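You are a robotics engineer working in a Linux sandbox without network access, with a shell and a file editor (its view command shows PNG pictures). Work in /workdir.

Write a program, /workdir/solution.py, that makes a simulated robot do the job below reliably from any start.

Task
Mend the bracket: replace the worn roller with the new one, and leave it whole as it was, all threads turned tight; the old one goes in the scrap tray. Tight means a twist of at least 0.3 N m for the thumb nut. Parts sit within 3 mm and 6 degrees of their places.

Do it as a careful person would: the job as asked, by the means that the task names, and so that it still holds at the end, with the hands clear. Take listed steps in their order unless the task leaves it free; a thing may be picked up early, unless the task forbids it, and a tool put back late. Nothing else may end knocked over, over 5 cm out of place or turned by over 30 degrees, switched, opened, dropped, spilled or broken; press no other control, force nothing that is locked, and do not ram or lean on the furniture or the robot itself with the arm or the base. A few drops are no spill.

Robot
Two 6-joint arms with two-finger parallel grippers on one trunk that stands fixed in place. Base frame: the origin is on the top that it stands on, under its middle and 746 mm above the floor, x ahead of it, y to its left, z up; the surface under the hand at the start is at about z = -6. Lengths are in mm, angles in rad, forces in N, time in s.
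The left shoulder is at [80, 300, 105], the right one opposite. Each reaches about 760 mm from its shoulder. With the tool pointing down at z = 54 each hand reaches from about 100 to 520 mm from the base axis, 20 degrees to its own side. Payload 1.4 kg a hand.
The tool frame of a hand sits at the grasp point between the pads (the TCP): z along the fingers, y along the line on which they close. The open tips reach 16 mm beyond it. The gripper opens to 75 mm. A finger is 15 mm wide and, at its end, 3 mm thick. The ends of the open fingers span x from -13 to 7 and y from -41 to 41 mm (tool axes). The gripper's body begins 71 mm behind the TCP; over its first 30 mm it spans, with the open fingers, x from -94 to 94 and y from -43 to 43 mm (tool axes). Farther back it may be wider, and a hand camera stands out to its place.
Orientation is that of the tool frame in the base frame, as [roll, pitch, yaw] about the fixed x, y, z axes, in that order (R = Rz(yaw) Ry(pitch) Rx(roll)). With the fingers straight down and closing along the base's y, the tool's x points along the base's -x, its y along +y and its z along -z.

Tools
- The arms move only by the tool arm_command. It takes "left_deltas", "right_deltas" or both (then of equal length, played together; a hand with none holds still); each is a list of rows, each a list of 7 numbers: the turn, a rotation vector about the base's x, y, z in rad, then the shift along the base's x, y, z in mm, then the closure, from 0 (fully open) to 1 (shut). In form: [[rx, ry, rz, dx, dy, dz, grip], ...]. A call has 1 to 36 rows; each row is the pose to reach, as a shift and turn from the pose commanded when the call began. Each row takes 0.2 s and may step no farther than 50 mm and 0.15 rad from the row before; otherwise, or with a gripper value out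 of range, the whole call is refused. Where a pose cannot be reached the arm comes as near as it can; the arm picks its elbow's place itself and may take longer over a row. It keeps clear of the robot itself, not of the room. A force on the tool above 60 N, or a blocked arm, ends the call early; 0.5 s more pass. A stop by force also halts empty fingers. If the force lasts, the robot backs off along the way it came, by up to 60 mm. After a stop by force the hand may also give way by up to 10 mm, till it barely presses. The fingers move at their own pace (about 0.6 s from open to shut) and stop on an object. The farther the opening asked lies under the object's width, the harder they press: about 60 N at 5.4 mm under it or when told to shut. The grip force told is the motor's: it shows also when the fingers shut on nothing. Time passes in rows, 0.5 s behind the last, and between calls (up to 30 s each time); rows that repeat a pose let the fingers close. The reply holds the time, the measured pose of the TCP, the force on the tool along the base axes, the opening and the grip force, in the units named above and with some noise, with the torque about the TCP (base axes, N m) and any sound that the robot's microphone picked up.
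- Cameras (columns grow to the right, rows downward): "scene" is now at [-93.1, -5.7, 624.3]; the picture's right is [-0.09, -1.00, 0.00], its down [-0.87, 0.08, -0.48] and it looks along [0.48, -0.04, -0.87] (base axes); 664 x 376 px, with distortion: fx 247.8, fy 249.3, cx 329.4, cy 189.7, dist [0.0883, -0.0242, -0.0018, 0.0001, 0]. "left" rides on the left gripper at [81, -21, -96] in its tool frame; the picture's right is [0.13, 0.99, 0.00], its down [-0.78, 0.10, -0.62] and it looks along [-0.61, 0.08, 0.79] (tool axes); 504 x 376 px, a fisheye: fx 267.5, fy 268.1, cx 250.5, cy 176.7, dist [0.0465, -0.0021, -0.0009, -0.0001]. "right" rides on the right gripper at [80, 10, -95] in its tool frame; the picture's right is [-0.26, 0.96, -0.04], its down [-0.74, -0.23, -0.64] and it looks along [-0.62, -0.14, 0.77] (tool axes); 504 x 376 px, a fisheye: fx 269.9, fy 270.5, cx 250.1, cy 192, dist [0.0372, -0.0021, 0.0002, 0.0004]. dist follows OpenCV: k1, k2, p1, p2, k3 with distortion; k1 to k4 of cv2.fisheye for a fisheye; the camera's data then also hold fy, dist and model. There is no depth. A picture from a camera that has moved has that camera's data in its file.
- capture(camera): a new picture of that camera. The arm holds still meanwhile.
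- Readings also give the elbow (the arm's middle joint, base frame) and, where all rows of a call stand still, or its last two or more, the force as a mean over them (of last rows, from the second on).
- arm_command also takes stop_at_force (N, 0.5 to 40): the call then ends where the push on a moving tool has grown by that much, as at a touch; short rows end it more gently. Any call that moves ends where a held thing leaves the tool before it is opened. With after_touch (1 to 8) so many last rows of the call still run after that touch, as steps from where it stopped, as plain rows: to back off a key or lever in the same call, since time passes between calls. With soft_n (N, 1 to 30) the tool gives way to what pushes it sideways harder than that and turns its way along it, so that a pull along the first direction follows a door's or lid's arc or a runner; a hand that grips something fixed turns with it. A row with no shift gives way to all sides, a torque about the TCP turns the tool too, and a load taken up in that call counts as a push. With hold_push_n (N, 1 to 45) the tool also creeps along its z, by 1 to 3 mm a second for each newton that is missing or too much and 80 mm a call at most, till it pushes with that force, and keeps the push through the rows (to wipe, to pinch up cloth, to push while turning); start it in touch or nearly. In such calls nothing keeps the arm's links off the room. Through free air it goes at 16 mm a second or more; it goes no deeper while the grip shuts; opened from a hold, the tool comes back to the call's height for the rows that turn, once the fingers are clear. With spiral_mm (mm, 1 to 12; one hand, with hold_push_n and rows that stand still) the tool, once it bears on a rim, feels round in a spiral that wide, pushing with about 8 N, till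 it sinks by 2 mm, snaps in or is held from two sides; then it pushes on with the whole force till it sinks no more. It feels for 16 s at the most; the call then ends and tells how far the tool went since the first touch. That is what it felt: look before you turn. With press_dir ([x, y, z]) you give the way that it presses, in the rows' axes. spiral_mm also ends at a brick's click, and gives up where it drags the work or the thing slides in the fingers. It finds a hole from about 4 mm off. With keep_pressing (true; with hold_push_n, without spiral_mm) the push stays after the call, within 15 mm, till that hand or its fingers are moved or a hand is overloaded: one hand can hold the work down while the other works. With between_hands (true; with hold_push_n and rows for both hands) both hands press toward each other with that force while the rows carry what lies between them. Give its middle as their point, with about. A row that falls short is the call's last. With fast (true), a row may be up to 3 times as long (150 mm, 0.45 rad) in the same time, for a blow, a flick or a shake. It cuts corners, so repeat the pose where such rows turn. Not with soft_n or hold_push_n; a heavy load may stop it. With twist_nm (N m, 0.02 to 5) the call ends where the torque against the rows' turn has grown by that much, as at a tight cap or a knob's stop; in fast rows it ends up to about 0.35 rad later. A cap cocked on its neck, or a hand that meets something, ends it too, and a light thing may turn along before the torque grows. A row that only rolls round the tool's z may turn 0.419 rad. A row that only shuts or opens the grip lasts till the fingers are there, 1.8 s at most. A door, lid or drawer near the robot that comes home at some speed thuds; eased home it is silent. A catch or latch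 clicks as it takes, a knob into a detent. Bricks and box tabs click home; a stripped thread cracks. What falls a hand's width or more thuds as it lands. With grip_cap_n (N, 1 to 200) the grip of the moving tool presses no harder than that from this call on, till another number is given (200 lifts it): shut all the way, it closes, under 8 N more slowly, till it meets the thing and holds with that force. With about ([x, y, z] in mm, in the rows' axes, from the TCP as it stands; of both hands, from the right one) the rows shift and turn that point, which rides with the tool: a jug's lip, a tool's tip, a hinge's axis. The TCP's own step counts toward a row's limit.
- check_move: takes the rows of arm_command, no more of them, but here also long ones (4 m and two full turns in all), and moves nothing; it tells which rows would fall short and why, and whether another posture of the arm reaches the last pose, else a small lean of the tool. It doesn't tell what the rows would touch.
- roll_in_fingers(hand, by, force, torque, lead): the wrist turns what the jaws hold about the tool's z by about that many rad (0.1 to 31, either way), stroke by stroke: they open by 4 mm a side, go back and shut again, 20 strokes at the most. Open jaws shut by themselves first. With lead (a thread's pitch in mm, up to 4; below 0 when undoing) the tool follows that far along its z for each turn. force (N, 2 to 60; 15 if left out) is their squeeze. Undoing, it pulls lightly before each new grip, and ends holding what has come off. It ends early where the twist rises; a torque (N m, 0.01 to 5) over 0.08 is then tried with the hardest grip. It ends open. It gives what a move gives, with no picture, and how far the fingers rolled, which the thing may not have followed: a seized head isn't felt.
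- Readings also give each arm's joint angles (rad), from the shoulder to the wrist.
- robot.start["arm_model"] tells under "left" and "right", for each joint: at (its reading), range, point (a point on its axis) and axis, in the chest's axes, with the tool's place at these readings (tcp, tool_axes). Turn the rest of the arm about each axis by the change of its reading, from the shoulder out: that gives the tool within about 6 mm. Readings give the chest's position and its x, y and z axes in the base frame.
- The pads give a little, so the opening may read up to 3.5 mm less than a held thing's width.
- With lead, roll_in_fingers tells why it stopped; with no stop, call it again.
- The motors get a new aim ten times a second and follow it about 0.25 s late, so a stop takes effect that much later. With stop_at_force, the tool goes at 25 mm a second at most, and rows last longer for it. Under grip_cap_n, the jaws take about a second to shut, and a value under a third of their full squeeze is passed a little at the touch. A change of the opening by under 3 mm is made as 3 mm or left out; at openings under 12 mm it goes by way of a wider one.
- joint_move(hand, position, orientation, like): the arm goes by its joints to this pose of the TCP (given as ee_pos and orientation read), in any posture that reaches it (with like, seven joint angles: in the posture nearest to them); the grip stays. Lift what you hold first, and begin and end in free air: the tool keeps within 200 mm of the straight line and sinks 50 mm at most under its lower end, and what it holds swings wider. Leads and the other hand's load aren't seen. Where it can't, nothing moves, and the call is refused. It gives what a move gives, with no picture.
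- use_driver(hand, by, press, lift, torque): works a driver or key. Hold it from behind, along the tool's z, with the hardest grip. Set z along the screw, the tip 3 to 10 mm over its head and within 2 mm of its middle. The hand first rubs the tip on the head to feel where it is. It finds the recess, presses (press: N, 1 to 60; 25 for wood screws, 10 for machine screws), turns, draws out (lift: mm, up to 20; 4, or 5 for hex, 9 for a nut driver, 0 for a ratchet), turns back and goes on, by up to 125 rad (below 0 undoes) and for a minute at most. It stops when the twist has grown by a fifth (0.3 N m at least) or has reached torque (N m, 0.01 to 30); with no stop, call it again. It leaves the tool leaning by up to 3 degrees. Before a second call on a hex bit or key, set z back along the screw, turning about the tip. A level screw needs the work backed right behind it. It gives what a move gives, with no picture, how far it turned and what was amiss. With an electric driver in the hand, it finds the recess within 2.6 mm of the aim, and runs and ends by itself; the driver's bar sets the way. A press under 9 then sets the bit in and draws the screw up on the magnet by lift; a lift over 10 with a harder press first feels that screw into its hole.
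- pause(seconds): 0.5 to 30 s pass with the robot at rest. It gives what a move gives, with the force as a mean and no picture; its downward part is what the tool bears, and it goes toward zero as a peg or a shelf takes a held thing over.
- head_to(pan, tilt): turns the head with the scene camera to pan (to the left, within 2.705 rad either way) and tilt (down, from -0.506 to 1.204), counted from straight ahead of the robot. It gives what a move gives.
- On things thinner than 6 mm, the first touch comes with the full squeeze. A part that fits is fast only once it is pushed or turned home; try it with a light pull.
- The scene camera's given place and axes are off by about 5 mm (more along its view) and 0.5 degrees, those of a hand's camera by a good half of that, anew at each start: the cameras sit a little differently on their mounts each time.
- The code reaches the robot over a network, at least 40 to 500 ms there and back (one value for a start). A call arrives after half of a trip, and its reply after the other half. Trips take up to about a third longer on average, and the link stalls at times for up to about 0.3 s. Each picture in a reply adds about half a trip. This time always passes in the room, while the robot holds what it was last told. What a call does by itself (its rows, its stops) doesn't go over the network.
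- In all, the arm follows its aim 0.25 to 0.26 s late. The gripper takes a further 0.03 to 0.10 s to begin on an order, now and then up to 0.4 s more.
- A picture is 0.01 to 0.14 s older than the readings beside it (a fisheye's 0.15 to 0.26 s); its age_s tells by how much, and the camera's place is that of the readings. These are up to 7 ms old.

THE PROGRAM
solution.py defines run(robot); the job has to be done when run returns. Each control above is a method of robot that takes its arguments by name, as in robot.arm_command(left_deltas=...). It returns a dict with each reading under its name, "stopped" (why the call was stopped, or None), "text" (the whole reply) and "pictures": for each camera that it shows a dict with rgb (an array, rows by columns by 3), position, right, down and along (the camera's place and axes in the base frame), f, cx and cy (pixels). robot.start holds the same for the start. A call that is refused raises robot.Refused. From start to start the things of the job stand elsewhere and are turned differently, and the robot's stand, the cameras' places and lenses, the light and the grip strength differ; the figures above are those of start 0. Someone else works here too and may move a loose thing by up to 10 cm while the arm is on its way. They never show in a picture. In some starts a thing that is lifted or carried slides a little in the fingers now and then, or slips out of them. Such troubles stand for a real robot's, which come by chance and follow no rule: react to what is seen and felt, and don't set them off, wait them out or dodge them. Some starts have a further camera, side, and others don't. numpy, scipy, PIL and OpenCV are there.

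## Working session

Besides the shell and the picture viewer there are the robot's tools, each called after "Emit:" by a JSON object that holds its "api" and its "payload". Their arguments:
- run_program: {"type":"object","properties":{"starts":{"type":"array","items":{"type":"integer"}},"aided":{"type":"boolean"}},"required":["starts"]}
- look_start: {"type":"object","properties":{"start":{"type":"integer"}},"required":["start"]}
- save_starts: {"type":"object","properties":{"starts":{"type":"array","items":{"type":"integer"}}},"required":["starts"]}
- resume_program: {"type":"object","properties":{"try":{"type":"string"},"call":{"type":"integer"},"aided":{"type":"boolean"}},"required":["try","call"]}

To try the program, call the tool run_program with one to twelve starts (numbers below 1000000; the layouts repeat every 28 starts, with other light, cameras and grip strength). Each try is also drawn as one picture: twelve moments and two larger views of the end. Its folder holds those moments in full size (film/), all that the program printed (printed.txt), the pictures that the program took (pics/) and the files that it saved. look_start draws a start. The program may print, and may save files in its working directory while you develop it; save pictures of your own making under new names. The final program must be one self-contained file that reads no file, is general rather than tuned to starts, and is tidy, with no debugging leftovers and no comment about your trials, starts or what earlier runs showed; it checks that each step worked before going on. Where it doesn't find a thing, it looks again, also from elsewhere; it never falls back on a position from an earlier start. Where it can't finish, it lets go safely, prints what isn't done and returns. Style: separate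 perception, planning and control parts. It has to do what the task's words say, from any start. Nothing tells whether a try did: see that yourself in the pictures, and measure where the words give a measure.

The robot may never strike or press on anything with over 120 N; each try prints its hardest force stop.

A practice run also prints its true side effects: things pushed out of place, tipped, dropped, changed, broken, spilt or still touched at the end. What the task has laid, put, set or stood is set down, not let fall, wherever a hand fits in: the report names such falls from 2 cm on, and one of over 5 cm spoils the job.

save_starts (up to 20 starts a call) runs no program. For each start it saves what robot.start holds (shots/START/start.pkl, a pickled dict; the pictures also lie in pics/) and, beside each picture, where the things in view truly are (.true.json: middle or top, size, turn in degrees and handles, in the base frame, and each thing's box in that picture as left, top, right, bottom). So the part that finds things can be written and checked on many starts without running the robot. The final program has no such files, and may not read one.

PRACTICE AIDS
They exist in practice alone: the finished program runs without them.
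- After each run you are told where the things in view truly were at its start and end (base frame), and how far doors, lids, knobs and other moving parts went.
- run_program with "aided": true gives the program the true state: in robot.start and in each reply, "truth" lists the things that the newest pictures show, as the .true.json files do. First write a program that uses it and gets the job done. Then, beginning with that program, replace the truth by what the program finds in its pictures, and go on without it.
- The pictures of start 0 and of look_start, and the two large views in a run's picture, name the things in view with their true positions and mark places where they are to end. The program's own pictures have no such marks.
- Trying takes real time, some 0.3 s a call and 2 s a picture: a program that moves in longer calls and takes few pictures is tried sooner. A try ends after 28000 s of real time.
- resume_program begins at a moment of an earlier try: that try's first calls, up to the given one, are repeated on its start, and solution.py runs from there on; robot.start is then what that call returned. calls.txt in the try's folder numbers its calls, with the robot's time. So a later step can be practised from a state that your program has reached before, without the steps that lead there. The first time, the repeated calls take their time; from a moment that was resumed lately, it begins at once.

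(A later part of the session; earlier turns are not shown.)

```bash
cd /workdir; cat src/n_job.py | head -420
```

```text
# ======================================================================================
# Control: handling the parts
# ======================================================================================

HOLDING_FORCE, FIRM_SQUEEZE = 16.0, 58.0  # N
NUT_TORQUE = 0.48  # N m, with a margin for the error of the reading


class Handler:
    """Finds, picks up, lays down, takes off and fits single parts."""

    def __init__(self, robot):
        calibration = Calibration(robot.start)
        self.arms = [Arm(robot, side, calibration) for side in ("right", "left")]
        self.worker, self.helper = self.arms
        self.worker.other, self.helper.other = self.helper, self.worker
        self.scene = Scene(robot, calibration, self.arms)
        self.planner = Planner(self.scene)
        self.holding = False

    def go_to_rest(self, arm):
        """Takes a hand back to its rest, over the top of the other if that is in the way."""
        if norm(arm.goal - arm.rest) > 1:
            top = arm.overhead(arm.goal)
            rise = arm.is_crowded and max((0, 25, 50, 75), key=lambda way: arm.leeway(raised(top, way), arm.rest))
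            if rise:
                arm.move(raised(top, rise), 15)
            arm.travel(arm.rest, None if arm.load else FULL_OPENING)

    def make_way(self, arm):
        """Takes the other arm back to its rest, unless it holds the plate."""
        if not self.holding:
            if arm.is_crowded:
                self.go_to_rest(self.worker)
            self.go_to_rest(arm.other)

    def look_from(self, arm, tool):
        self.make_way(arm)
        arm.travel(tool, None if arm.load else FULL_OPENING)
        return self.scene.chart_table(self.scene.photo(arm))

    def look_around(self):
        """Photos from the fixed cameras, then from each hand in turn, near and far."""
        yield from map(self.scene.chart_table, self.scene.fixed_photos())
        for radius, arm in itertools.product((DRAWN_IN, 315), (self.worker, self.helper)):
            for tool in self.planner.table_views(arm, radius):
                yield self.look_from(arm, tool)
            yield from map(self.scene.chart_table, self.scene.fixed_photos())

    def look_at(self, point):
        """Photos of a place from close by."""
        arm = min(self.arms, key=lambda arm: norm(point - arm.foot) - 150 * (arm is self.worker))
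        self.make_way(arm)
        for tool in self.planner.views_of(arm, point):
            yield self.look_from(arm, tool)

    def look_at_bracket(self, arm):
        photo = self.scene.look_at_bracket(arm)
        if not photo:
            any(map(self.scene.follow_bracket, self.scene.fixed_photos()))
            raise Trouble("the bracket isn't where it was")
        return photo

    def hover(self, arm, aim, opening=None):
        """Goes to a pose that aim() gives by the bracket's place, till a look confirms that place."""
        for _ in range(4):
            arm.travel(aim(), opening)
            photo = self.look_at_bracket(arm)
            if norm(tips_of(aim()) - tips_of(arm.tool)) < 10:
                break
        return photo

    def look_at_post(self, part):
        """Notes how high a part stands on its post, if it is there."""
        arm, scene = self.worker, self.scene
        self.make_way(arm)
        grasp, part.rise = self.planner.post_grasp(arm, part), part.rise or UNSEATED
        photo = self.hover(arm, lambda: arm.overhead(scene.seat(part) @ grasp), FULL_OPENING)
        rise = scene.height_over_seat(part, photo)
        part.rise = None if rise is None else rise * (rise > 2.7)

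    def search(self, part):
        """Finds a loose part: near where it was lost, or wherever a patch of its colour shows from afar."""
        scene, visited = self.scene, []

        def is_at(point):
            if point is None or len(visited) > 6 or any(norm((point - other)[:2]) < 60 for other in visited):
                return False
            visited.append(point)
            return any(scene.spot(part, photo) for photo in self.look_at(point))

        def shows(photo):
            leads = (photo.on_level(pixel, level) for pixel, level, _ in scene.hints(part, photo))
            return scene.spot(part, photo) or any(map(is_at, list(leads)[:2]))
        if not (is_at(part.last_at) or any(map(shows, self.look_around()))):
            part.misses.clear()
            part.lose(scene.seat(part))
            raise Trouble(f"the {part.name} can't be found")
        self.review(scene.neighbours(part, np.ptp(part.kind.hull[:, 0]) / 2 + 40), apply(part.pose, part.kind.waist))

    def review(self, parts, point):
        """Looks how some parts round a place lie, after another has fallen among them."""
        for photo in itertools.islice(self.look_at(point), 1 if parts else 0):
            for part in parts:
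                if self.scene.is_gone(part, photo):
                    part.lose(part.pose)

    def grip(self, arm, part, squeeze=None):
        """Settles the open fingers round a part, shuts them and notes how it sits in them."""
        kind, size, pose = part.kind, self.scene.size, self.scene.pose(part)
        for more in (0.0, 0.5, 1.0):
            arm.settle(1.5 if kind is NUT else 1.0)
            span = kind.span(inv(pose) @ arm.tool) * size
            arm.shut(squeeze or kind.squeeze, span - kind.give - more)
            grasp = inv(pose) @ arm.tool
            height = tips_of(grasp)[2]
            too_low = part.rise is not None and height < 0.5
            too_high = is_upright(pose) and height > kind.body_top * size - 2.2
            if not (too_low or too_high) and -5.5 < arm.opening - span < 2.5 and arm.squeeze > 1:
                return part.take(arm, kind.pinched(grasp, size))
            arm.open(kind.width + 14)
        part.miss(pose)
        raise Trouble(f"the fingers missed the {part.name}")

    def release(self, part, pose=None, rise=None):
        part.pose, part.rise, part.last_at = pose, rise, self.scene.pose(part)[:3, 3]
        part.holder.let_go()

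    def pick_up(self, arm, part, onward=None):
        """Picks up a loose part, following it if it has been moved. False if no grasp serves."""
        scene, kind = self.scene, part.kind
        for _ in range(6):
            if part.pose is None:
                self.search(part)
            self.make_way(arm)
            planned, grasp = part.pose, self.planner.table_grasp(arm, part, onward)
            if grasp is None:
                return False
            arm.travel(raised(planned @ grasp, 70), FULL_OPENING)
            if scene.is_gone(part, scene.photo(arm)):
                part.miss(planned)
            elif is_near(part.pose, planned, 8):
                planned, tool = part.pose, part.pose @ grasp
                top = apply(planned, kind.body_hull * scene.size)[:, 2].max()
                arm.move(backed_off(tool, top + 8 - tips_of(tool)[2]), 12, kind.span(grasp) + 14)
                arm.settle(2.0)
                if scene.is_gone(part, scene.photo(arm)):
                    part.miss(planned)
                elif is_near(part.pose, planned, 6):
                    arm.move(part.pose @ inv(planned) @ arm.goal)
                    arm.move(part.pose @ grasp, 5)
                    self.grip(arm, part)
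                    part.is_askew = onward is None
                    arm.move(raised(arm.goal, 20), 7)
                    return True
        raise Trouble(f"the {part.name} isn't where it was seen")

    def set_down(self, part, pose):
        """Lowers a held part till it bears on what is under the pose, lets it go and sees that it stays."""
        arm, scene, kind = part.holder, self.scene, part.kind
        arm.move(raised(pose, 18) @ inv(part.grip), 18)
        scene.gauge(part, scene.photo(arm))
        arm.move(raised(pose, 7) @ inv(part.grip), 6)
        arm.settle(2.0)
        for depth in (4, 7, 10):
            arm.move(raised(pose, -depth) @ inv(part.grip), 3)
            if scene.pose(part)[2, 3] > pose[2, 3] - depth + 1.5:
                break
        rest = scene.pose(part)
        level = apply(rest, kind.hull * scene.size)[:, 2].min()
        arm.move(raised(arm.goal, 2))
        self.release(part, kind.resting(levelled(rest), scene.size, level) if is_upright(rest) else rest)
        arm.move(backed_off(arm.goal, 45), 12)
        if not scene.spot(part, scene.photo(arm)):
            part.lose(rest)
            raise Trouble(f"the {part.name} didn't stay where it was put")

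    def lay_aside(self, part, taker=None):
        """Sets a held part down on a free place of the table."""
        arm, scene = part.holder, self.scene
        self.make_way(arm)
        for _ in range(5):
            pose = self.planner.parking(arm, part, taker or arm, None if taker else self.helper)
            arm.travel(arm.overhead(pose @ inv(part.grip)))
            if scene.is_free(part.kind, pose, scene.photo(arm)):
                return self.set_down(part, pose)
        raise Trouble(f"there is no free place for the {part.name}")

    def pick_up_somehow(self, part):
        hands = sorted(self.arms, key=lambda hand: norm(part.pose[:3, 3] - hand.foot))
        return any(self.pick_up(hand, part) for hand in hands)

    def fetch(self, arm, part, onward):
        """Gets a loose part into an arm's fingers; if need be, by way of other places and moving what hems it in."""
        for _ in range(8):
            if self.planner.suits(arm, part, onward):
                return
            if part.holder:
                self.lay_aside(part, arm)
            if not (self.pick_up(arm, part, onward) or self.pick_up_somehow(part)):
                lifted = next(filter(self.pick_up_somehow, self.scene.neighbours(part, part.kind.width / 2 + 35)), None)
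                if not lifted:
                    part.miss(part.pose)
                    break
                self.lay_aside(lifted)
        raise Trouble(f"the {part.name} is out of reach")

    def reach_down_to(self, part, grasp):
        """Puts the worker's open fingers round a part that is on its post."""
        arm, scene = self.worker, self.scene
        self.hover(arm, lambda: scene.on_bracket(part.post, HOVER) @ grasp, part.kind.width + 14)
        arm.move(scene.on_bracket(part.post, HOVER) @ grasp)
        arm.settle(2.5)
        arm.move(scene.pose(part) @ grasp, 8)

    def height_of(self, part):
        """The height of a held part's underside at its higher hole, in the bracket's nominal size."""
        holes = [(x * self.scene.size, 0, 0) for x in part.kind.holes]
        return apply(self.scene.pose(part), holes)[:, 2].max() / self.scene.size

    def wiggle(self, part, sideways, down=0.0):
        """Pushes a held part round in circles, and swings a long one, so that it finds its way past an edge."""
        arm, twist = part.holder, sideways * np.ptp(part.kind.holes) / 2500
        centre = arm.aim + arm.lead_for(-UP * down)
        arm.play([centre + arm.lead_for(along(angle) * sideways, UP * twist * np.sin(angle * 0.75))
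                  for angle in np.arange(16) * np.pi / 4] + [centre])

    def draw_off(self, part):
        """Draws a held part straight up off its post, without lifting the bracket along."""
        arm, size = part.holder, self.scene.size
        for _ in range(16):
            height = self.height_of(part)
            if height > POST_TOP + 3:
                return
            lag = (arm.goal @ part.grip)[2, 3] - height * size
            arm.move(raised(arm.goal, 15 - lag), 4)
            if self.height_of(part) < height + 4:
                self.wiggle(part, 1.0)
        self.get_clear(arm)
        raise Trouble(f"the {part.name} sticks on its post")

    def take_off(self, part):
        self.make_way(self.worker)
        self.reach_down_to(part, self.planner.post_grasp(self.worker, part))
        self.grip(self.worker, part)
        self.draw_off(part)

    def line_up(self, part):
        """Brings a held part just over its post."""
        arm, scene = part.holder, self.scene
        self.make_way(arm)
        over = scene.on_bracket(part.post, HOVER)
        spin = inv(over) @ self.planner.setting(arm, part.kind, inv(part.grip), over, 1.0)[0]

        def aim(height=HOVER):
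            return scene.on_bracket(part.post, height) @ spin @ inv(part.grip)
        photo = self.hover(arm, lambda: aim(HOVER + 8))
        if not scene.gauge(part, photo):
            part.is_askew = True
            raise Trouble(f"the {part.name} sits askew in the fingers")
        gone = scene.missing_under(part, photo)
        if gone:
            gone.lose(scene.seat(gone))
            raise Trouble(f"the {gone.name} has left its post")
        arm.move(aim(), 4)
        scene.gauge(part, self.look_at_bracket(arm))
        arm.move(aim(POST_TOP + 3), 2)
        arm.settle(0.9, np.ptp(part.kind.holes) / 2)

    def push_to(self, part, height, below):
        """Lowers a part on its post to a height and pushes on lightly. Tells whether it gets below the other one."""
        arm, scene = part.holder, self.scene
        goal = raised(arm.goal, height * scene.size - (arm.goal @ part.grip)[2, 3])
        if self.height_of(part) > height + 10:
            arm.move(raised(goal, 5), 5)
        arm.move(goal, 2)
        arm.play([arm.aim + arm.lead_for(-UP * force) for force in (0.7, 1.4, 2.0)])
        for sideways in (1.0, 1.5, 2.0, 2.5, 3.0):
            if self.height_of(part) < below:
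                break
            self.wiggle(part, sideways, 0.2)
            if norm(apply(scene.pose(part) - scene.seat(part), part.kind.grip_point)[:2]) > 4.5:
                return False
        return self.height_of(part) < below

    def slide_down(self, part, floor):
        """Slides a held part down its post to about the floor, working it past the edges on the way."""
        edges = [edge for edge in (POST_TOP, PIN_TOP if part.kind is IDLER else SHANK_TOP)
                 if floor < edge < self.height_of(part) + 2]
        if not (all(self.push_to(part, edge - 1.5, edge - 2.7) for edge in edges)
                and (self.push_to(part, floor - 1, floor + 2.5) or self.height_of(part) < floor + 6)):
            part.is_askew = True
            self.draw_off(part)
            raise Trouble(f"the {part.name} caught on its post")
        part.holder.move(raised(part.holder.goal, -1.5))

    def touch_plate(self, part):
        """Sets the helper's fingertips on the plate. Returns a way to work on the part that stays free."""
        helper, scene = self.helper, self.scene
        back = inv(scene.calibration.bracket)

        def now(tool, height=0.0):
            return raised(scene.calibration.bracket @ back @ tool, height)
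        self.make_way(helper)
        way, self.worker.rest, tools, press = self.planner.hold(self.worker, helper, part)
        self.planner.failed_presses.append(press)
        self.make_way(helper)
        self.hover(helper, lambda: now(pose_of(-100 * press[:3, 2] * [1, 1, 0]) @ press, CARRY), FULL_OPENING)
        helper.move(now(press, CARRY), 20, PRESS_OPENING)
        helper.move(now(press, 25), 15)
        self.look_at_bracket(helper)
        helper.move(now(press, 8), 6)
        helper.settle(2.0)
        if not self.worker.may_go(*map(now, tools)):
            raise Trouble("the hands would be in each other's way")
        helper.move(now(press, -3), 3)
        self.planner.failed_presses.pop()
        return way

    def bear_down(self):
        helper = self.helper
        helper.play([helper.aim + helper.lead_for(-UP * force) for force in np.linspace(0, HOLDING_FORCE, 9)])

    @contextlib.contextmanager
    def plate_held(self, part):
        """Has the helper press the plate down while the worker is at a part, and gives the way to work on it."""
        way, helper = self.touch_plate(part), self.helper
        self.bear_down()
        self.holding = True
        try:
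            yield way
        finally:
            self.holding = False
            self.get_clear(self.worker)
            self.go_to_rest(self.worker)
            self.ease_off(helper)
            self.go_to_rest(helper)

    def get_clear(self, arm):
        """Lets go of a held part that is still on its post."""
        part = arm.load
        if part and self.height_of(part) < POST_TOP - 2 and self.scene.over_plate(tips_of(arm.tool)):
            self.release(part, rise=max(UNSEATED, self.height_of(part) - SEATS[NUT]) if part.kind is NUT else UNSEATED)

    def ease_off(self, arm):
        """Takes a push or a pull away by degrees."""
        arm.play(np.linspace(arm.aim, arm.reach(arm.goal), 7)[1:])

    def pull_off_ring(self, ring):
        """Pulls the ring off its tight seat while the helper holds the plate down."""
        arm = self.worker
        with self.plate_held(ring) as grasp:
            self.reach_down_to(ring, grasp)
            self.grip(arm, ring)
            unloaded, height = arm.aim, self.height_of(ring)
            for force in np.arange(3, 32, 2):
                arm.play([unloaded + arm.lead_for(UP * (force - less)) for less in (1, 0)])
                if self.height_of(ring) > height + 5:
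                    break
            arm.goal = raised(arm.goal, (self.height_of(ring) - height) * self.scene.size)
            self.draw_off(ring)

    def press_on_ring(self, ring):
        """Pushes the ring home with the fingertips on its top, astride the post. Tells whether it snaps on."""
        arm = self.worker
        top = self.scene.on_bracket(ring.post, SEATS[RING] + RING.height)[:3, 3]
        touch = pose_of(top - tips_of(arm.goal)) @ arm.goal
        arm.move(raised(touch, 9))
        arm.open(17.0)
        arm.settle(1.0)
        arm.move(raised(touch, -2), 4)
        unloaded = arm.aim
        for force in np.arange(3, 53, 3):
            if "snap" in arm.sounds:
                break
            arm.play([unloaded + arm.lead_for(-UP * (force - less)) for less in (1.5, 0)])
        self.ease_off(arm)
        arm.move(raised(touch, 9))
        arm.open(RING.width + 12)
        return "snap" in arm.sounds

    def turn_nut(self, nut, angle, step=0.13, lift=0.0, **options):
        """Turns the worker's hand about a nut's post, following the thread if it holds the nut."""
        arm, axis = self.worker, self.scene.seat(nut)[:3, 3]
        climb = THREAD_PITCH * self.scene.size / (2 * np.pi) if arm.load else 0.0
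        turns = np.linspace(0, angle, int(abs(angle) / step) + 2)[1:]
        tools = [raised(turned(arm.goal, UP * turn, axis), climb * turn) for turn in turns]
        return arm.follow(tools + [raised(tools[-1], lift)], **options)

    def regrip_nut(self, nut, rise, heading, lean, squeeze):
        """Lets a nut go, turns the hand back to a heading and grips it anew."""
        arm, scene = self.worker, self.scene
        self.release(nut, rise=rise)
        facing = bearing(scene.seat(nut)[:3, 3] - arm.foot)
        self.turn_nut(nut, wrap(heading - facing) - wrap(heading_of(arm.goal) - facing), 0.28, fast=True)
        self.look_at_bracket(arm)
        arm.move(scene.pose(nut) @ self.planner.grasp_of(NUT, heading - yaw_of(scene.pose(nut)), lean))
        self.grip(arm, nut, squeeze)

    def comes_off(self, nut, angle, step):
        """Undoes a held nut by an angle, and tells whether it then follows a light pull."""
        height = self.height_of(nut)
        self.turn_nut(nut, angle, step, lift=7.5)
        if self.height_of(nut) > height + 3.3:
            return True
        self.worker.move(raised(self.worker.goal, -7.5))
        return False

    def unscrew(self, nut):
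        """Undoes a nut stroke by stroke. One that has fallen back on its post may only need freeing."""
        arm, scene, rise = self.worker, self.scene, nut.rise
        with self.plate_held(nut) as (lean, sweep):
            start = bearing(scene.seat(nut)[:3, 3] - arm.foot) - sweep
            self.reach_down_to(nut, self.planner.grasp_of(NUT, start - yaw_of(scene.seat(nut)), lean))
            self.grip(arm, nut, FIRM_SQUEEZE)
            for stroke in range(int(MOST_TURNS * np.pi / sweep)):
                is_loose = rise and not stroke and self.comes_off(nut, 0.15, 0.06)
                if is_loose or self.comes_off(nut, 2 * sweep, 0.13 if stroke else 0.06):
                    return self.draw_off(nut)
                rise = min(rise + THREAD_PITCH * scene.size * sweep / np.pi, THREAD_LENGTH)
```

```bash
cd /workdir; sed -n 420,625p src/n_job.py
```

```text
                rise = min(rise + THREAD_PITCH * scene.size * sweep / np.pi, THREAD_LENGTH)
                self.regrip_nut(nut, rise, start, lean, NUT.squeeze)
            raise Trouble("a thumb nut doesn't come off")

    def screw_on(self, nut, lean, sweep):
        """Runs a held nut down its thread, slowly near the end, and tightens it."""
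        arm, scene = self.worker, self.scene
        facing = bearing(scene.seat(nut)[:3, 3] - arm.foot)
        climb = THREAD_PITCH * scene.size / (2 * np.pi)
        rise, drag = min(self.height_of(nut) - SEATS[NUT], THREAD_LENGTH) * scene.size, [0.05]
        for _ in range(int(MOST_TURNS * np.pi / sweep)):
            angle = -sweep - wrap(heading_of(arm.goal) - facing)
            rise = max(rise + climb * angle, UNSEATED)
            if self.turn_nut(nut, angle, 0.13 if rise > 1.2 else 0.07, twist_nm=0.2):
                self.bear_down()
                self.regrip_nut(nut, rise, facing + 0.6, lean, FIRM_SQUEEZE)
                if self.tighten(nut, np.median(drag)):
                    return self.release(nut, rise=UNSEATED)
            drag.append(arm.twist)
            self.regrip_nut(nut, rise, facing + sweep, lean, NUT.squeeze if rise > UNSEATED else FIRM_SQUEEZE)
        raise Trouble("a thumb nut doesn't get tight")

    def tighten(self, nut, drag):
        """Twists a held nut till it resists with the wanted torque beyond the wrist's own drag."""
        arm, felt = self.worker, [0.0, 0.0]
        for _ in range(40):
            self.turn_nut(nut, -0.03)
            felt.append(arm.twist - drag)
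            if np.mean(felt[-3:]) > NUT_TORQUE:
                return True
        return False


# ======================================================================================
# Control: the job
# ======================================================================================

ATTEMPTS = 8


class Job(Handler):
    """The steps of the repair. Each can be begun again from whatever state a mishap has left."""

    def get_bearings(self):
        scene = self.scene
        start_photos = list(scene.fixed_photos(scene.robot.start["pictures"]))
        if not any(map(scene.find_bracket, itertools.chain(start_photos, self.look_around()))):
            raise Trouble("the bracket can't be found")
        self.worker, self.helper = self.planner.worker_and_helper()
        self.make_way(self.worker)
        photos = []
        for tool in self.planner.bracket_views(self.worker):
            self.worker.travel(tool, FULL_OPENING)
            photos += filter(None, [scene.look_at_bracket(self.worker, (0.01, 15, 50))])
        if len(photos) < 3:
            raise Trouble("the hand camera doesn't show the bracket")
        self.post = scene.name_rollers(photos)
        photos = list(map(scene.chart_table, photos + start_photos))
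        photos += itertools.islice(self.look_around(), 3 + 2 * len(scene.fixed_cameras))
        scene.tray = next((tray for tray in map(find_tray, photos[::-1]) if tray is not None), None)
        roller = scene.parts[ROLLER, self.post]
        if not any(scene.spot(roller, photo) for photo in photos[::-1]):
            self.search(roller)
        for arm in self.arms:
            arm.swing_radius = self.planner.swing_radius(arm)

    def track_down(self, part):
        """Frees the hands of other things and finds a part that has got lost; it may be on its post."""
        for arm in self.arms:
            if arm.load not in (None, part):
                self.lay_aside(arm.load)
        if self.scene.pose(part) is None and norm((part.last_at - self.scene.seat(part)[:3, 3])[:2]) < 100:
            self.look_at_post(part)
        if self.scene.pose(part) is None:
            self.search(part)

    def remove(self, part):
        self.track_down(part)
        if part.rise is not None:
            {NUT: self.unscrew, RING: self.pull_off_ring}.get(part.kind, self.take_off)(part)
        elif not part.holder:
            self.fetch(self.worker, part, self.scene.on_bracket(part.post, HOVER))
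        self.lay_aside(part)

    def put_on_post(self, part):
        """Gets a part, that is held or already on its post, as far down as it slides."""
        if part.holder:
            self.line_up(part)
        else:
            self.reach_down_to(part, self.planner.post_grasp(self.worker, part))
            self.grip(self.worker, part)
        self.slide_down(part, SEATS[part.kind] + THREAD_LENGTH * (part.kind is NUT))

    def install(self, part):
        self.track_down(part)
        if part.rise is None:
            self.fetch(self.worker, part, self.scene.on_bracket(part.post, HOVER))
            self.worker.sounds = ""
        if part.kind is NUT:
            with self.plate_held(part) as strokes:
                self.put_on_post(part)
                self.screw_on(part, *strokes)
        else:
            self.put_on_post(part)
            self.release(part, rise=UNSEATED)
        if part.kind is RING and not self.press_on_ring(part):
            self.take_off(part)  # its faces look alike, but it only snaps on one way up
            self.lay_aside(part)
            part.pose = part.pose @ pose_of(UP * RING.height * self.scene.size, (np.pi, 0, 0))
            raise Trouble("the retaining ring doesn't snap on this way up")
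        self.look_at_post(part)
        if not part.seated:
            raise Trouble(f"the {part.name} isn't on its seat")

    def build_up(self, parts):
        for part in parts:
            if not part.seated:
                self.install(part)

    def locate_tray(self):
        self.scene.tray = next((tray for tray in map(find_tray, self.look_around()) if tray is not None), None)
        if self.scene.tray is None:
            raise Trouble("the scrap tray can't be found")

    def lay_in_tray(self, part):
        scene = self.scene
        arm = min(self.arms, key=lambda arm: norm(scene.tray[:3, 3] - arm.foot))
        self.fetch(arm, part, raised(scene.tray, TRAY_FLOOR))
        for _ in range(3):
            self.make_way(arm)
            pose = self.planner.setting(arm, part.kind, inv(part.grip), raised(scene.tray, TRAY_FLOOR))[0]
            arm.travel(arm.overhead(pose @ inv(part.grip)))
            if not scene.spot_tray(scene.photo(arm)):
                self.go_to_rest(arm)
                self.locate_tray()
            elif norm((scene.tray - pose)[:2, 3]) < 25:
                pose[:2, 3] = scene.tray[:2, 3]
                arm.move(arm.overhead(pose @ inv(part.grip)))
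                return self.set_down(part, pose)
        raise Trouble("the scrap tray isn't where it was seen")

    def scrap(self, part):
        if self.scene.tray is None:
            self.locate_tray()
        self.track_down(part)
        if part.rise is not None:
            self.take_off(part)
        if not self.scene.in_tray(part):
            self.lay_in_tray(part)
        if not self.scene.in_tray(part):
            raise Trouble(f"the {part.name} isn't in the scrap tray")

    def withdraw(self):
        for arm in self.arms:
            self.go_to_rest(arm)

    def steps(self):
        """What is to be done after a first look: pairs of words and an action."""
        parts = self.scene.parts
        stack = [parts[kind, post] for kind in (NUT, BUSH) for post in (-POST_X, POST_X)]
        stack += [parts[IDLER, 0], parts[BRACE, 0], parts[SPACER, self.post], parts[RING, self.post]]
        steps = [(f"take off the {part.name}", functools.partial(self.remove, part)) for part in stack]
        steps += [("scrap the worn roller", functools.partial(self.scrap, parts[WORN_ROLLER, self.post]))]
        stack = [parts[ROLLER, self.post]] + stack[::-1]
        steps += [(f"fit the {part.name}", functools.partial(self.build_up, stack[:number + 1]))
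                  for number, part in enumerate(stack)]
        return steps + [("take the hands clear", self.withdraw)]

    def attempt(self, words, action):
        for _ in range(ATTEMPTS):
            try:
                action()
                return True
            except (Trouble, self.scene.robot.Refused) as trouble:
                print(f"While trying to {words}: {trouble}")
        return False

    def unload(self, arm):
        """Lowers what a hand holds till it touches something, and lets it go there."""
        height = apply(self.scene.pose(arm.load), arm.load.kind.hull * self.scene.size)[:, 2].min()
        with contextlib.suppress(Trouble):
            arm.follow(arm.line(arm.goal, raised(arm.goal, -height - 4), 5), stop_at_force=8)
        if arm.load:
            self.release(arm.load)

    def give_up(self, undone):
        print("Not done:", "; ".join(undone))
        for arm in self.arms:
            self.attempt("lay aside what is held", lambda: arm.load and self.lay_aside(arm.load))
            self.attempt("let go of what is held", lambda: arm.load and self.unload(arm))
        self.attempt("take the hands clear", self.withdraw)


def run(robot):
    job = Job(robot)
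    if not job.attempt("find the things", job.get_bearings):
        return job.give_up(["the whole repair"])
    steps = job.steps()
    for number, (words, action) in enumerate(steps):
        if not job.attempt(words, action):
            return job.give_up([words for words, _ in steps[number:]])
    print("The roller is replaced and both thumb nuts are tight.")
```

```bash
cd /workdir; cat src/m_arm.py
```

```text
# ======================================================================================
# Control: one arm
# ======================================================================================

class Arm:
    """Moves one hand to true poses and keeps track of what its motors were last told."""

    ROW_SHIFT, ROW_TURN, ROWS = 40.0, 0.14, 36
    JOINT_MARGIN = 0.025
    STIFFNESS = np.array([80.0, 80.0, 80.0, 10.0, 10.0, 5.0])  # N m / rad

    def __init__(self, robot, side, calibration):
        self.robot, self.side, self.calibration = robot, side, calibration
        self.chain = calibration.chains[side]
        self.foot = self.chain.foot
        self.stated_mount = inv(self.chain.rest_tool) @ stated_pose(robot.start["pictures"][side])
        self._read(robot.start)
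        self.aim, self.asked_opening = self.angles, self.opening
        self.goal, self.trim, self.usual_trim = self.tool, np.zeros(6), np.zeros(6)
        self.rest, self.swing_radius = drawn_in(self, 0.0), DRAWN_IN
        self.load, self.sounds, self.other = None, "", None
        self.fell_short = self.aim_is_unsure = False

    def _read(self, reply):
        def reading(name):
            return reply[f"{self.side}_{name}"]
        pose = pose_of(reading("ee_pos"), Rotation.from_euler("xyz", reading("orientation")).as_rotvec())
        coarse = np.array(reading("joint angles"))[JOINTS]
        fine = self.chain.inverse(pose, coarse)
        self.angles = coarse if fine is None else fine
        self.opening, self.squeeze, self.twist = reading("opening"), reading("grip_force"), reading("torque")[2]

    @property
    def tool(self):
        return self.calibration.tool(self.side, self.angles)

    @property
    def is_crowded(self):
        return gap_between(self.balls(), self.other.balls()) < 100

    def picture(self):
        picture = self.robot.capture(camera=self.side)["pictures"][self.side]
        self.angles = self.chain.inverse(stated_pose(picture) @ inv(self.stated_mount), self.angles)
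        return picture

    def reach(self, tool):
        """Joint readings for a true tool pose, leant outward about the fingertips as far as the wrist needs."""
        axis = np.cross(along(bearing(tips_of(tool) - self.foot)), UP)
        lean, angles = 0.0, None
        while lean < 1.3:
            angles = self.calibration.angles_for(self.side, turned(tool, axis * lean, tips_of(tool)), angles)
            excess = 0.3 if angles is None else angles[3] - self.chain.limits[3, 1] + self.JOINT_MARGIN
            if excess < 0.003:
                return angles
            lean += excess / 3
        raise Trouble("a pose is out of the arm's reach")

    def misfit(self, tool):
        """By how much a pose would take a joint too near to its limit."""
        angles = self.calibration.angles_for(self.side, tool)
        return 9.0 if angles is None else max(0.0, 2 * self.JOINT_MARGIN - self.chain.slack(angles))

    def _accepts(self, tools, others=()):
        try:
            rows = self._rows(map(self.reach, tools))
            rows.update(self.other._rows(map(self.other.reach, others)) if others else {})
        except Trouble:
            return False
        return "every row is in reach" in self.robot.check_move(**rows)["text"]

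    def route(self, start, end):
        """A few poses on the way that the hand travels from a start to above an end."""
        return [start] + self.arc(self.overhead(start), self.overhead(end))[::-4][::-1]

    def may_go(self, *tools):
        """Whether the robot takes these poses, and the way to them, to be clear of itself."""
        return self._accepts(self.route(self.goal, tools[0]) + list(tools))

    def may_go_beside(self, rest, tools, other_tool):
        """The same, once the other hand has gone to a pose while this one waits at a rest."""
        first = self.other.route(self.other.goal, other_tool) + [other_tool]
        then = self.route(rest, tools[0]) + tools
        return self._accepts([rest] * len(first) + then, first + [other_tool] * len(then))

    def leeway(self, start, end):
        """Whether the robot allows the way between two high poses, and its gap to the other arm, up to an ample one."""
        others, tools = self.other.balls(), [start] + self.arc(start, end)
        gap = min(gap_between(self.balls(tool, FULL_OPENING), others) for tool in tools)
        return self._accepts([raised(tool, -10) for tool in tools[:self.ROWS]]), min(gap, 18)

    def balls(self, tool=None, opening=None):
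        """Centres and radii of balls that cover the hand and the arm, as they are or with the tool at a pose."""
        angles = self.angles if tool is None else self.reach(tool)
        centres, radii = hand_balls(opening or self.opening, self.calibration.mounts[self.side])
        pivots = self.chain.forward(angles)[1]
        links = np.vstack([np.linspace(a, b, 9) for a, b in zip(pivots[:3], pivots[1:])])
        return (np.vstack([apply(self.calibration.tool(self.side, angles), centres), links]),
                np.r_[radii, np.full(len(links), 42.0)])

    def _rows(self, steps):
        origin, rows, last = self.chain.forward(self.aim)[0], [], np.zeros(3)
        closure = float(np.clip(1 - self.asked_opening / FULL_OPENING, 0, 1))
        for angles in steps:
            pose = self.chain.forward(angles)[0]
            turn = turn_between(origin, pose)
            last = turn * (1 - 2 * np.pi / norm(turn)) if norm(turn - last) > np.pi else turn
            rows.append(np.r_[last, (pose - origin)[:3, 3], closure].tolist())
        return {f"{self.side}_deltas": rows}

    def _steps(self, stops, pace):
        """Joint readings, one for each row, that lead through the stops."""
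        steps = [self.aim]
        for angles in stops:
            for count in itertools.count(1):
                between = np.linspace(steps[-1], angles, count + 1)
                poses = [self.chain.forward(a)[0] for a in between]
                moves = np.array([six_of(inv(a) @ b) for a, b in zip(poses, poses[1:])]).reshape(-1, 2, 3)
                if (norm(moves, axis=2) / pace <= [self.ROW_SHIFT, self.ROW_TURN]).all():
                    break
            steps += list(between[1:])
        return steps[1:]

    def _command(self, steps, options):
        """Makes one call of the robot, and tells why it was stopped."""
        reply = self.robot.arm_command(**self._rows(steps), **options)
        self._read(reply)
        self.other._read(reply)
        self.calibration.arm_moved(self.side)
        self.sounds += "".join(line for line in reply["text"].splitlines() if line.startswith("heard"))
        self.aim, self.fell_short, part = steps[-1], "out of reach" in reply["text"], self.load
        if reply["stopped"]:  # both hands are now commanded to where they were, still under load, at the stop
            for arm in (self, self.other):
                arm.aim, arm.aim_is_unsure = arm.angles, True
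        if part and (self.squeeze < 0.35 or self.opening < part.span * self.calibration.size - 7):
            self.goal = self.tool
            part.lose(self.tool @ part.grip)
            self.let_go()
            raise Trouble(f"the {part.name} slipped out of the fingers")
        return reply["stopped"] or ""

    def play(self, stops, **options):
        """Goes through a list of joint readings. Tells whether a twist ended it."""
        steps = list(np.clip(stops, *self.chain.limits.T))
        while steps:
            steps = self._steps(steps, 2.2 if options.get("fast") else 1)
            stop, done = self._command(steps[:self.ROWS], options), self.ROWS
            if "left the tool" in stop:  # this is also told of a soft part that only gives way
                done = max(1, int(re.search(r"\d+", stop)[0]) - 1)
            elif stop:
                self.goal = self.tool
                if "twist" in stop or "torque" in stop:
                    return True
                raise Trouble(f"the {self.side} arm was {stop}")
            steps = steps[done:]
        return False

    def follow(self, tools, opening=None, **options):
        self.asked_opening = self.asked_opening if opening is None else opening
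        stops = [self.reach(pose_of(self.trim[:3]) @ turned(tool, self.trim[3:], tips_of(tool))) for tool in tools]
        self.goal = tools[-1]
        twisted = self.play(stops, **options)
        if self.fell_short and np.abs(self.aim - self.angles).max() > 0.08:
            self.goal = self.tool
            self.play([self.angles])
            raise Trouble(f"the {self.side} arm falls short of its goal")
        return twisted

    @staticmethod
    def line(start, end, step):
        shift, turn = tips_of(end) - tips_of(start), turn_between(start, end)
        count = int(max(norm(shift) / step, norm(turn) / 0.12)) + 1
        return [pose_of(shift * share) @ turned(start, turn * share, tips_of(start))
                for share in np.linspace(0, 1, count + 1)[1:]]

    def arc(self, start, end):
        """A way round the arm's foot, drawn in for a wide swing, that keeps the wrist's roll in its range."""
        def polar(tool):
            tips = tips_of(tool) - self.foot
            swing, heading = bearing(tips), heading_of(tool)
            slant = rotation(-UP * swing) @ turn_between(hand_pose(tips, heading), tool)
            return np.r_[norm(tips[:2]), swing, tips[2], wrap(heading - swing), slant]
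        corners = [polar(start), polar(end)]
        if abs(corners[1][1] - corners[0][1]) > 0.45:
            radius = max(self.swing_radius, 240 * bool(self.load and not self.load.kind.is_round))
            corners[1:1] = [np.r_[min(corner[0], radius), corner[1:4], corner[4:] / 3] for corner in corners]
        tools = []
        for first, last in zip(corners, corners[1:]):
            change = last - first
            count = np.ceil(max(norm(change[:3] * [1, max(first[0], last[0]), 1]) / 28,
                                norm([change[1] + change[3], *change[4:]]) / 0.125))
            for radius, swing, height, roll, *slant in np.linspace(first, last, int(count) + 1)[1:]:
                tips = self.foot + along(swing) * radius + UP * height
                tools.append(turned(hand_pose(tips, swing + roll), rotation(UP * swing) @ slant, tips))
        return tools

    def move(self, tool, step=10.0, opening=None):
        """Goes straight to a pose, by about step mm a row."""
        self.trim = (self.trim + self.usual_trim) / 2
        self.follow(self.line(self.goal, tool, step), opening)

    def overhead(self, tool):
        """The pose straight above this one at which the hand and its load pass over the bracket."""
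        lowest = tips_of(tool)[2]
        if self.load:
            lowest = min(lowest, apply(tool @ self.load.grip, self.load.kind.hull * self.calibration.size)[:, 2].min())
        return raised(tool, max(0.0, CARRY - lowest))

    def travel(self, tool, opening=None):
        """Goes up, across and down to a pose."""
        up, over = self.overhead(self.goal), self.overhead(tool)
        if self.aim_is_unsure:  # in free air the hand rests where it is commanded
            self.follow(self.line(self.goal, up, 20) + [up])
            self.aim, self.usual_trim, self.aim_is_unsure = self.angles, np.zeros(6), False
        elif opening is not None and (up - self.goal)[2, 3] > 30:
            self.move(up, 20)
        self.trim = self.usual_trim
        self.follow(self.line(self.goal, up, 20) + self.arc(up, over) + self.line(over, tool, 18) + [tool], opening)
        if not self.load and self.aim[3] > max(self.angles[3] + 0.03, self.chain.limits[3, 1] - 0.05):
            self.chain.limits[3, 1] = max(self.angles[3] + 0.005, 1.4)  # the wrist has met its stop early
        self.settle(8.0)

    def settle(self, tolerance, lever=0.0):
        """Trims the command till the hand rests near its goal. A lever makes its attitude count as well."""
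        goal = self.calibration.tool(self.side, self.reach(self.goal))
        limit = np.array([4, 4, 6, 0.02, 0.02, 0.02])
        utmost = limit * (2 + 4 * abs(goal[2, 1]) * bool(self.load))  # a loaded hand sags most when it is on its side
        for last in (False, False, False, True):
            miss = np.r_[tips_of(goal) - tips_of(self.tool), turn_between(self.tool, goal)]
            self.usual_trim = 0.8 * self.usual_trim + 0.2 * np.clip(self.trim + miss, -limit, limit)
            if last or norm(miss * [1, 1, 0.8, lever / 3, lever / 3, lever]) < tolerance:
                break
            self.trim = np.clip(self.trim + 0.7 * miss, -utmost, utmost)
            self.follow([self.goal])
        if norm(miss[:3]) > 10:
            self.goal, self.aim_is_unsure = self.tool, True
            raise Trouble(f"something is in the {self.side} hand's way")

    def lead_for(self, force, torque=(0, 0, 0)):
        """How far the motors' aim must lead the soft joints for the fingertips to exert a force and a torque."""
        tool, pivots, axes = self.chain.forward(self.angles)
        return (axes * (np.cross(tips_of(tool) - pivots, force) / 1000 + torque)).sum(1) / self.STIFFNESS

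    def shut(self, squeeze, opening):
        self.asked_opening = max(0.0, opening)
        self.play([self.aim], grip_cap_n=squeeze)

    def open(self, opening):
        self.asked_opening = opening
        self.play([self.aim])

    def let_go(self):
        part, self.load = self.load, None
        part.holder = None
        self.open(part.span + 12)
```

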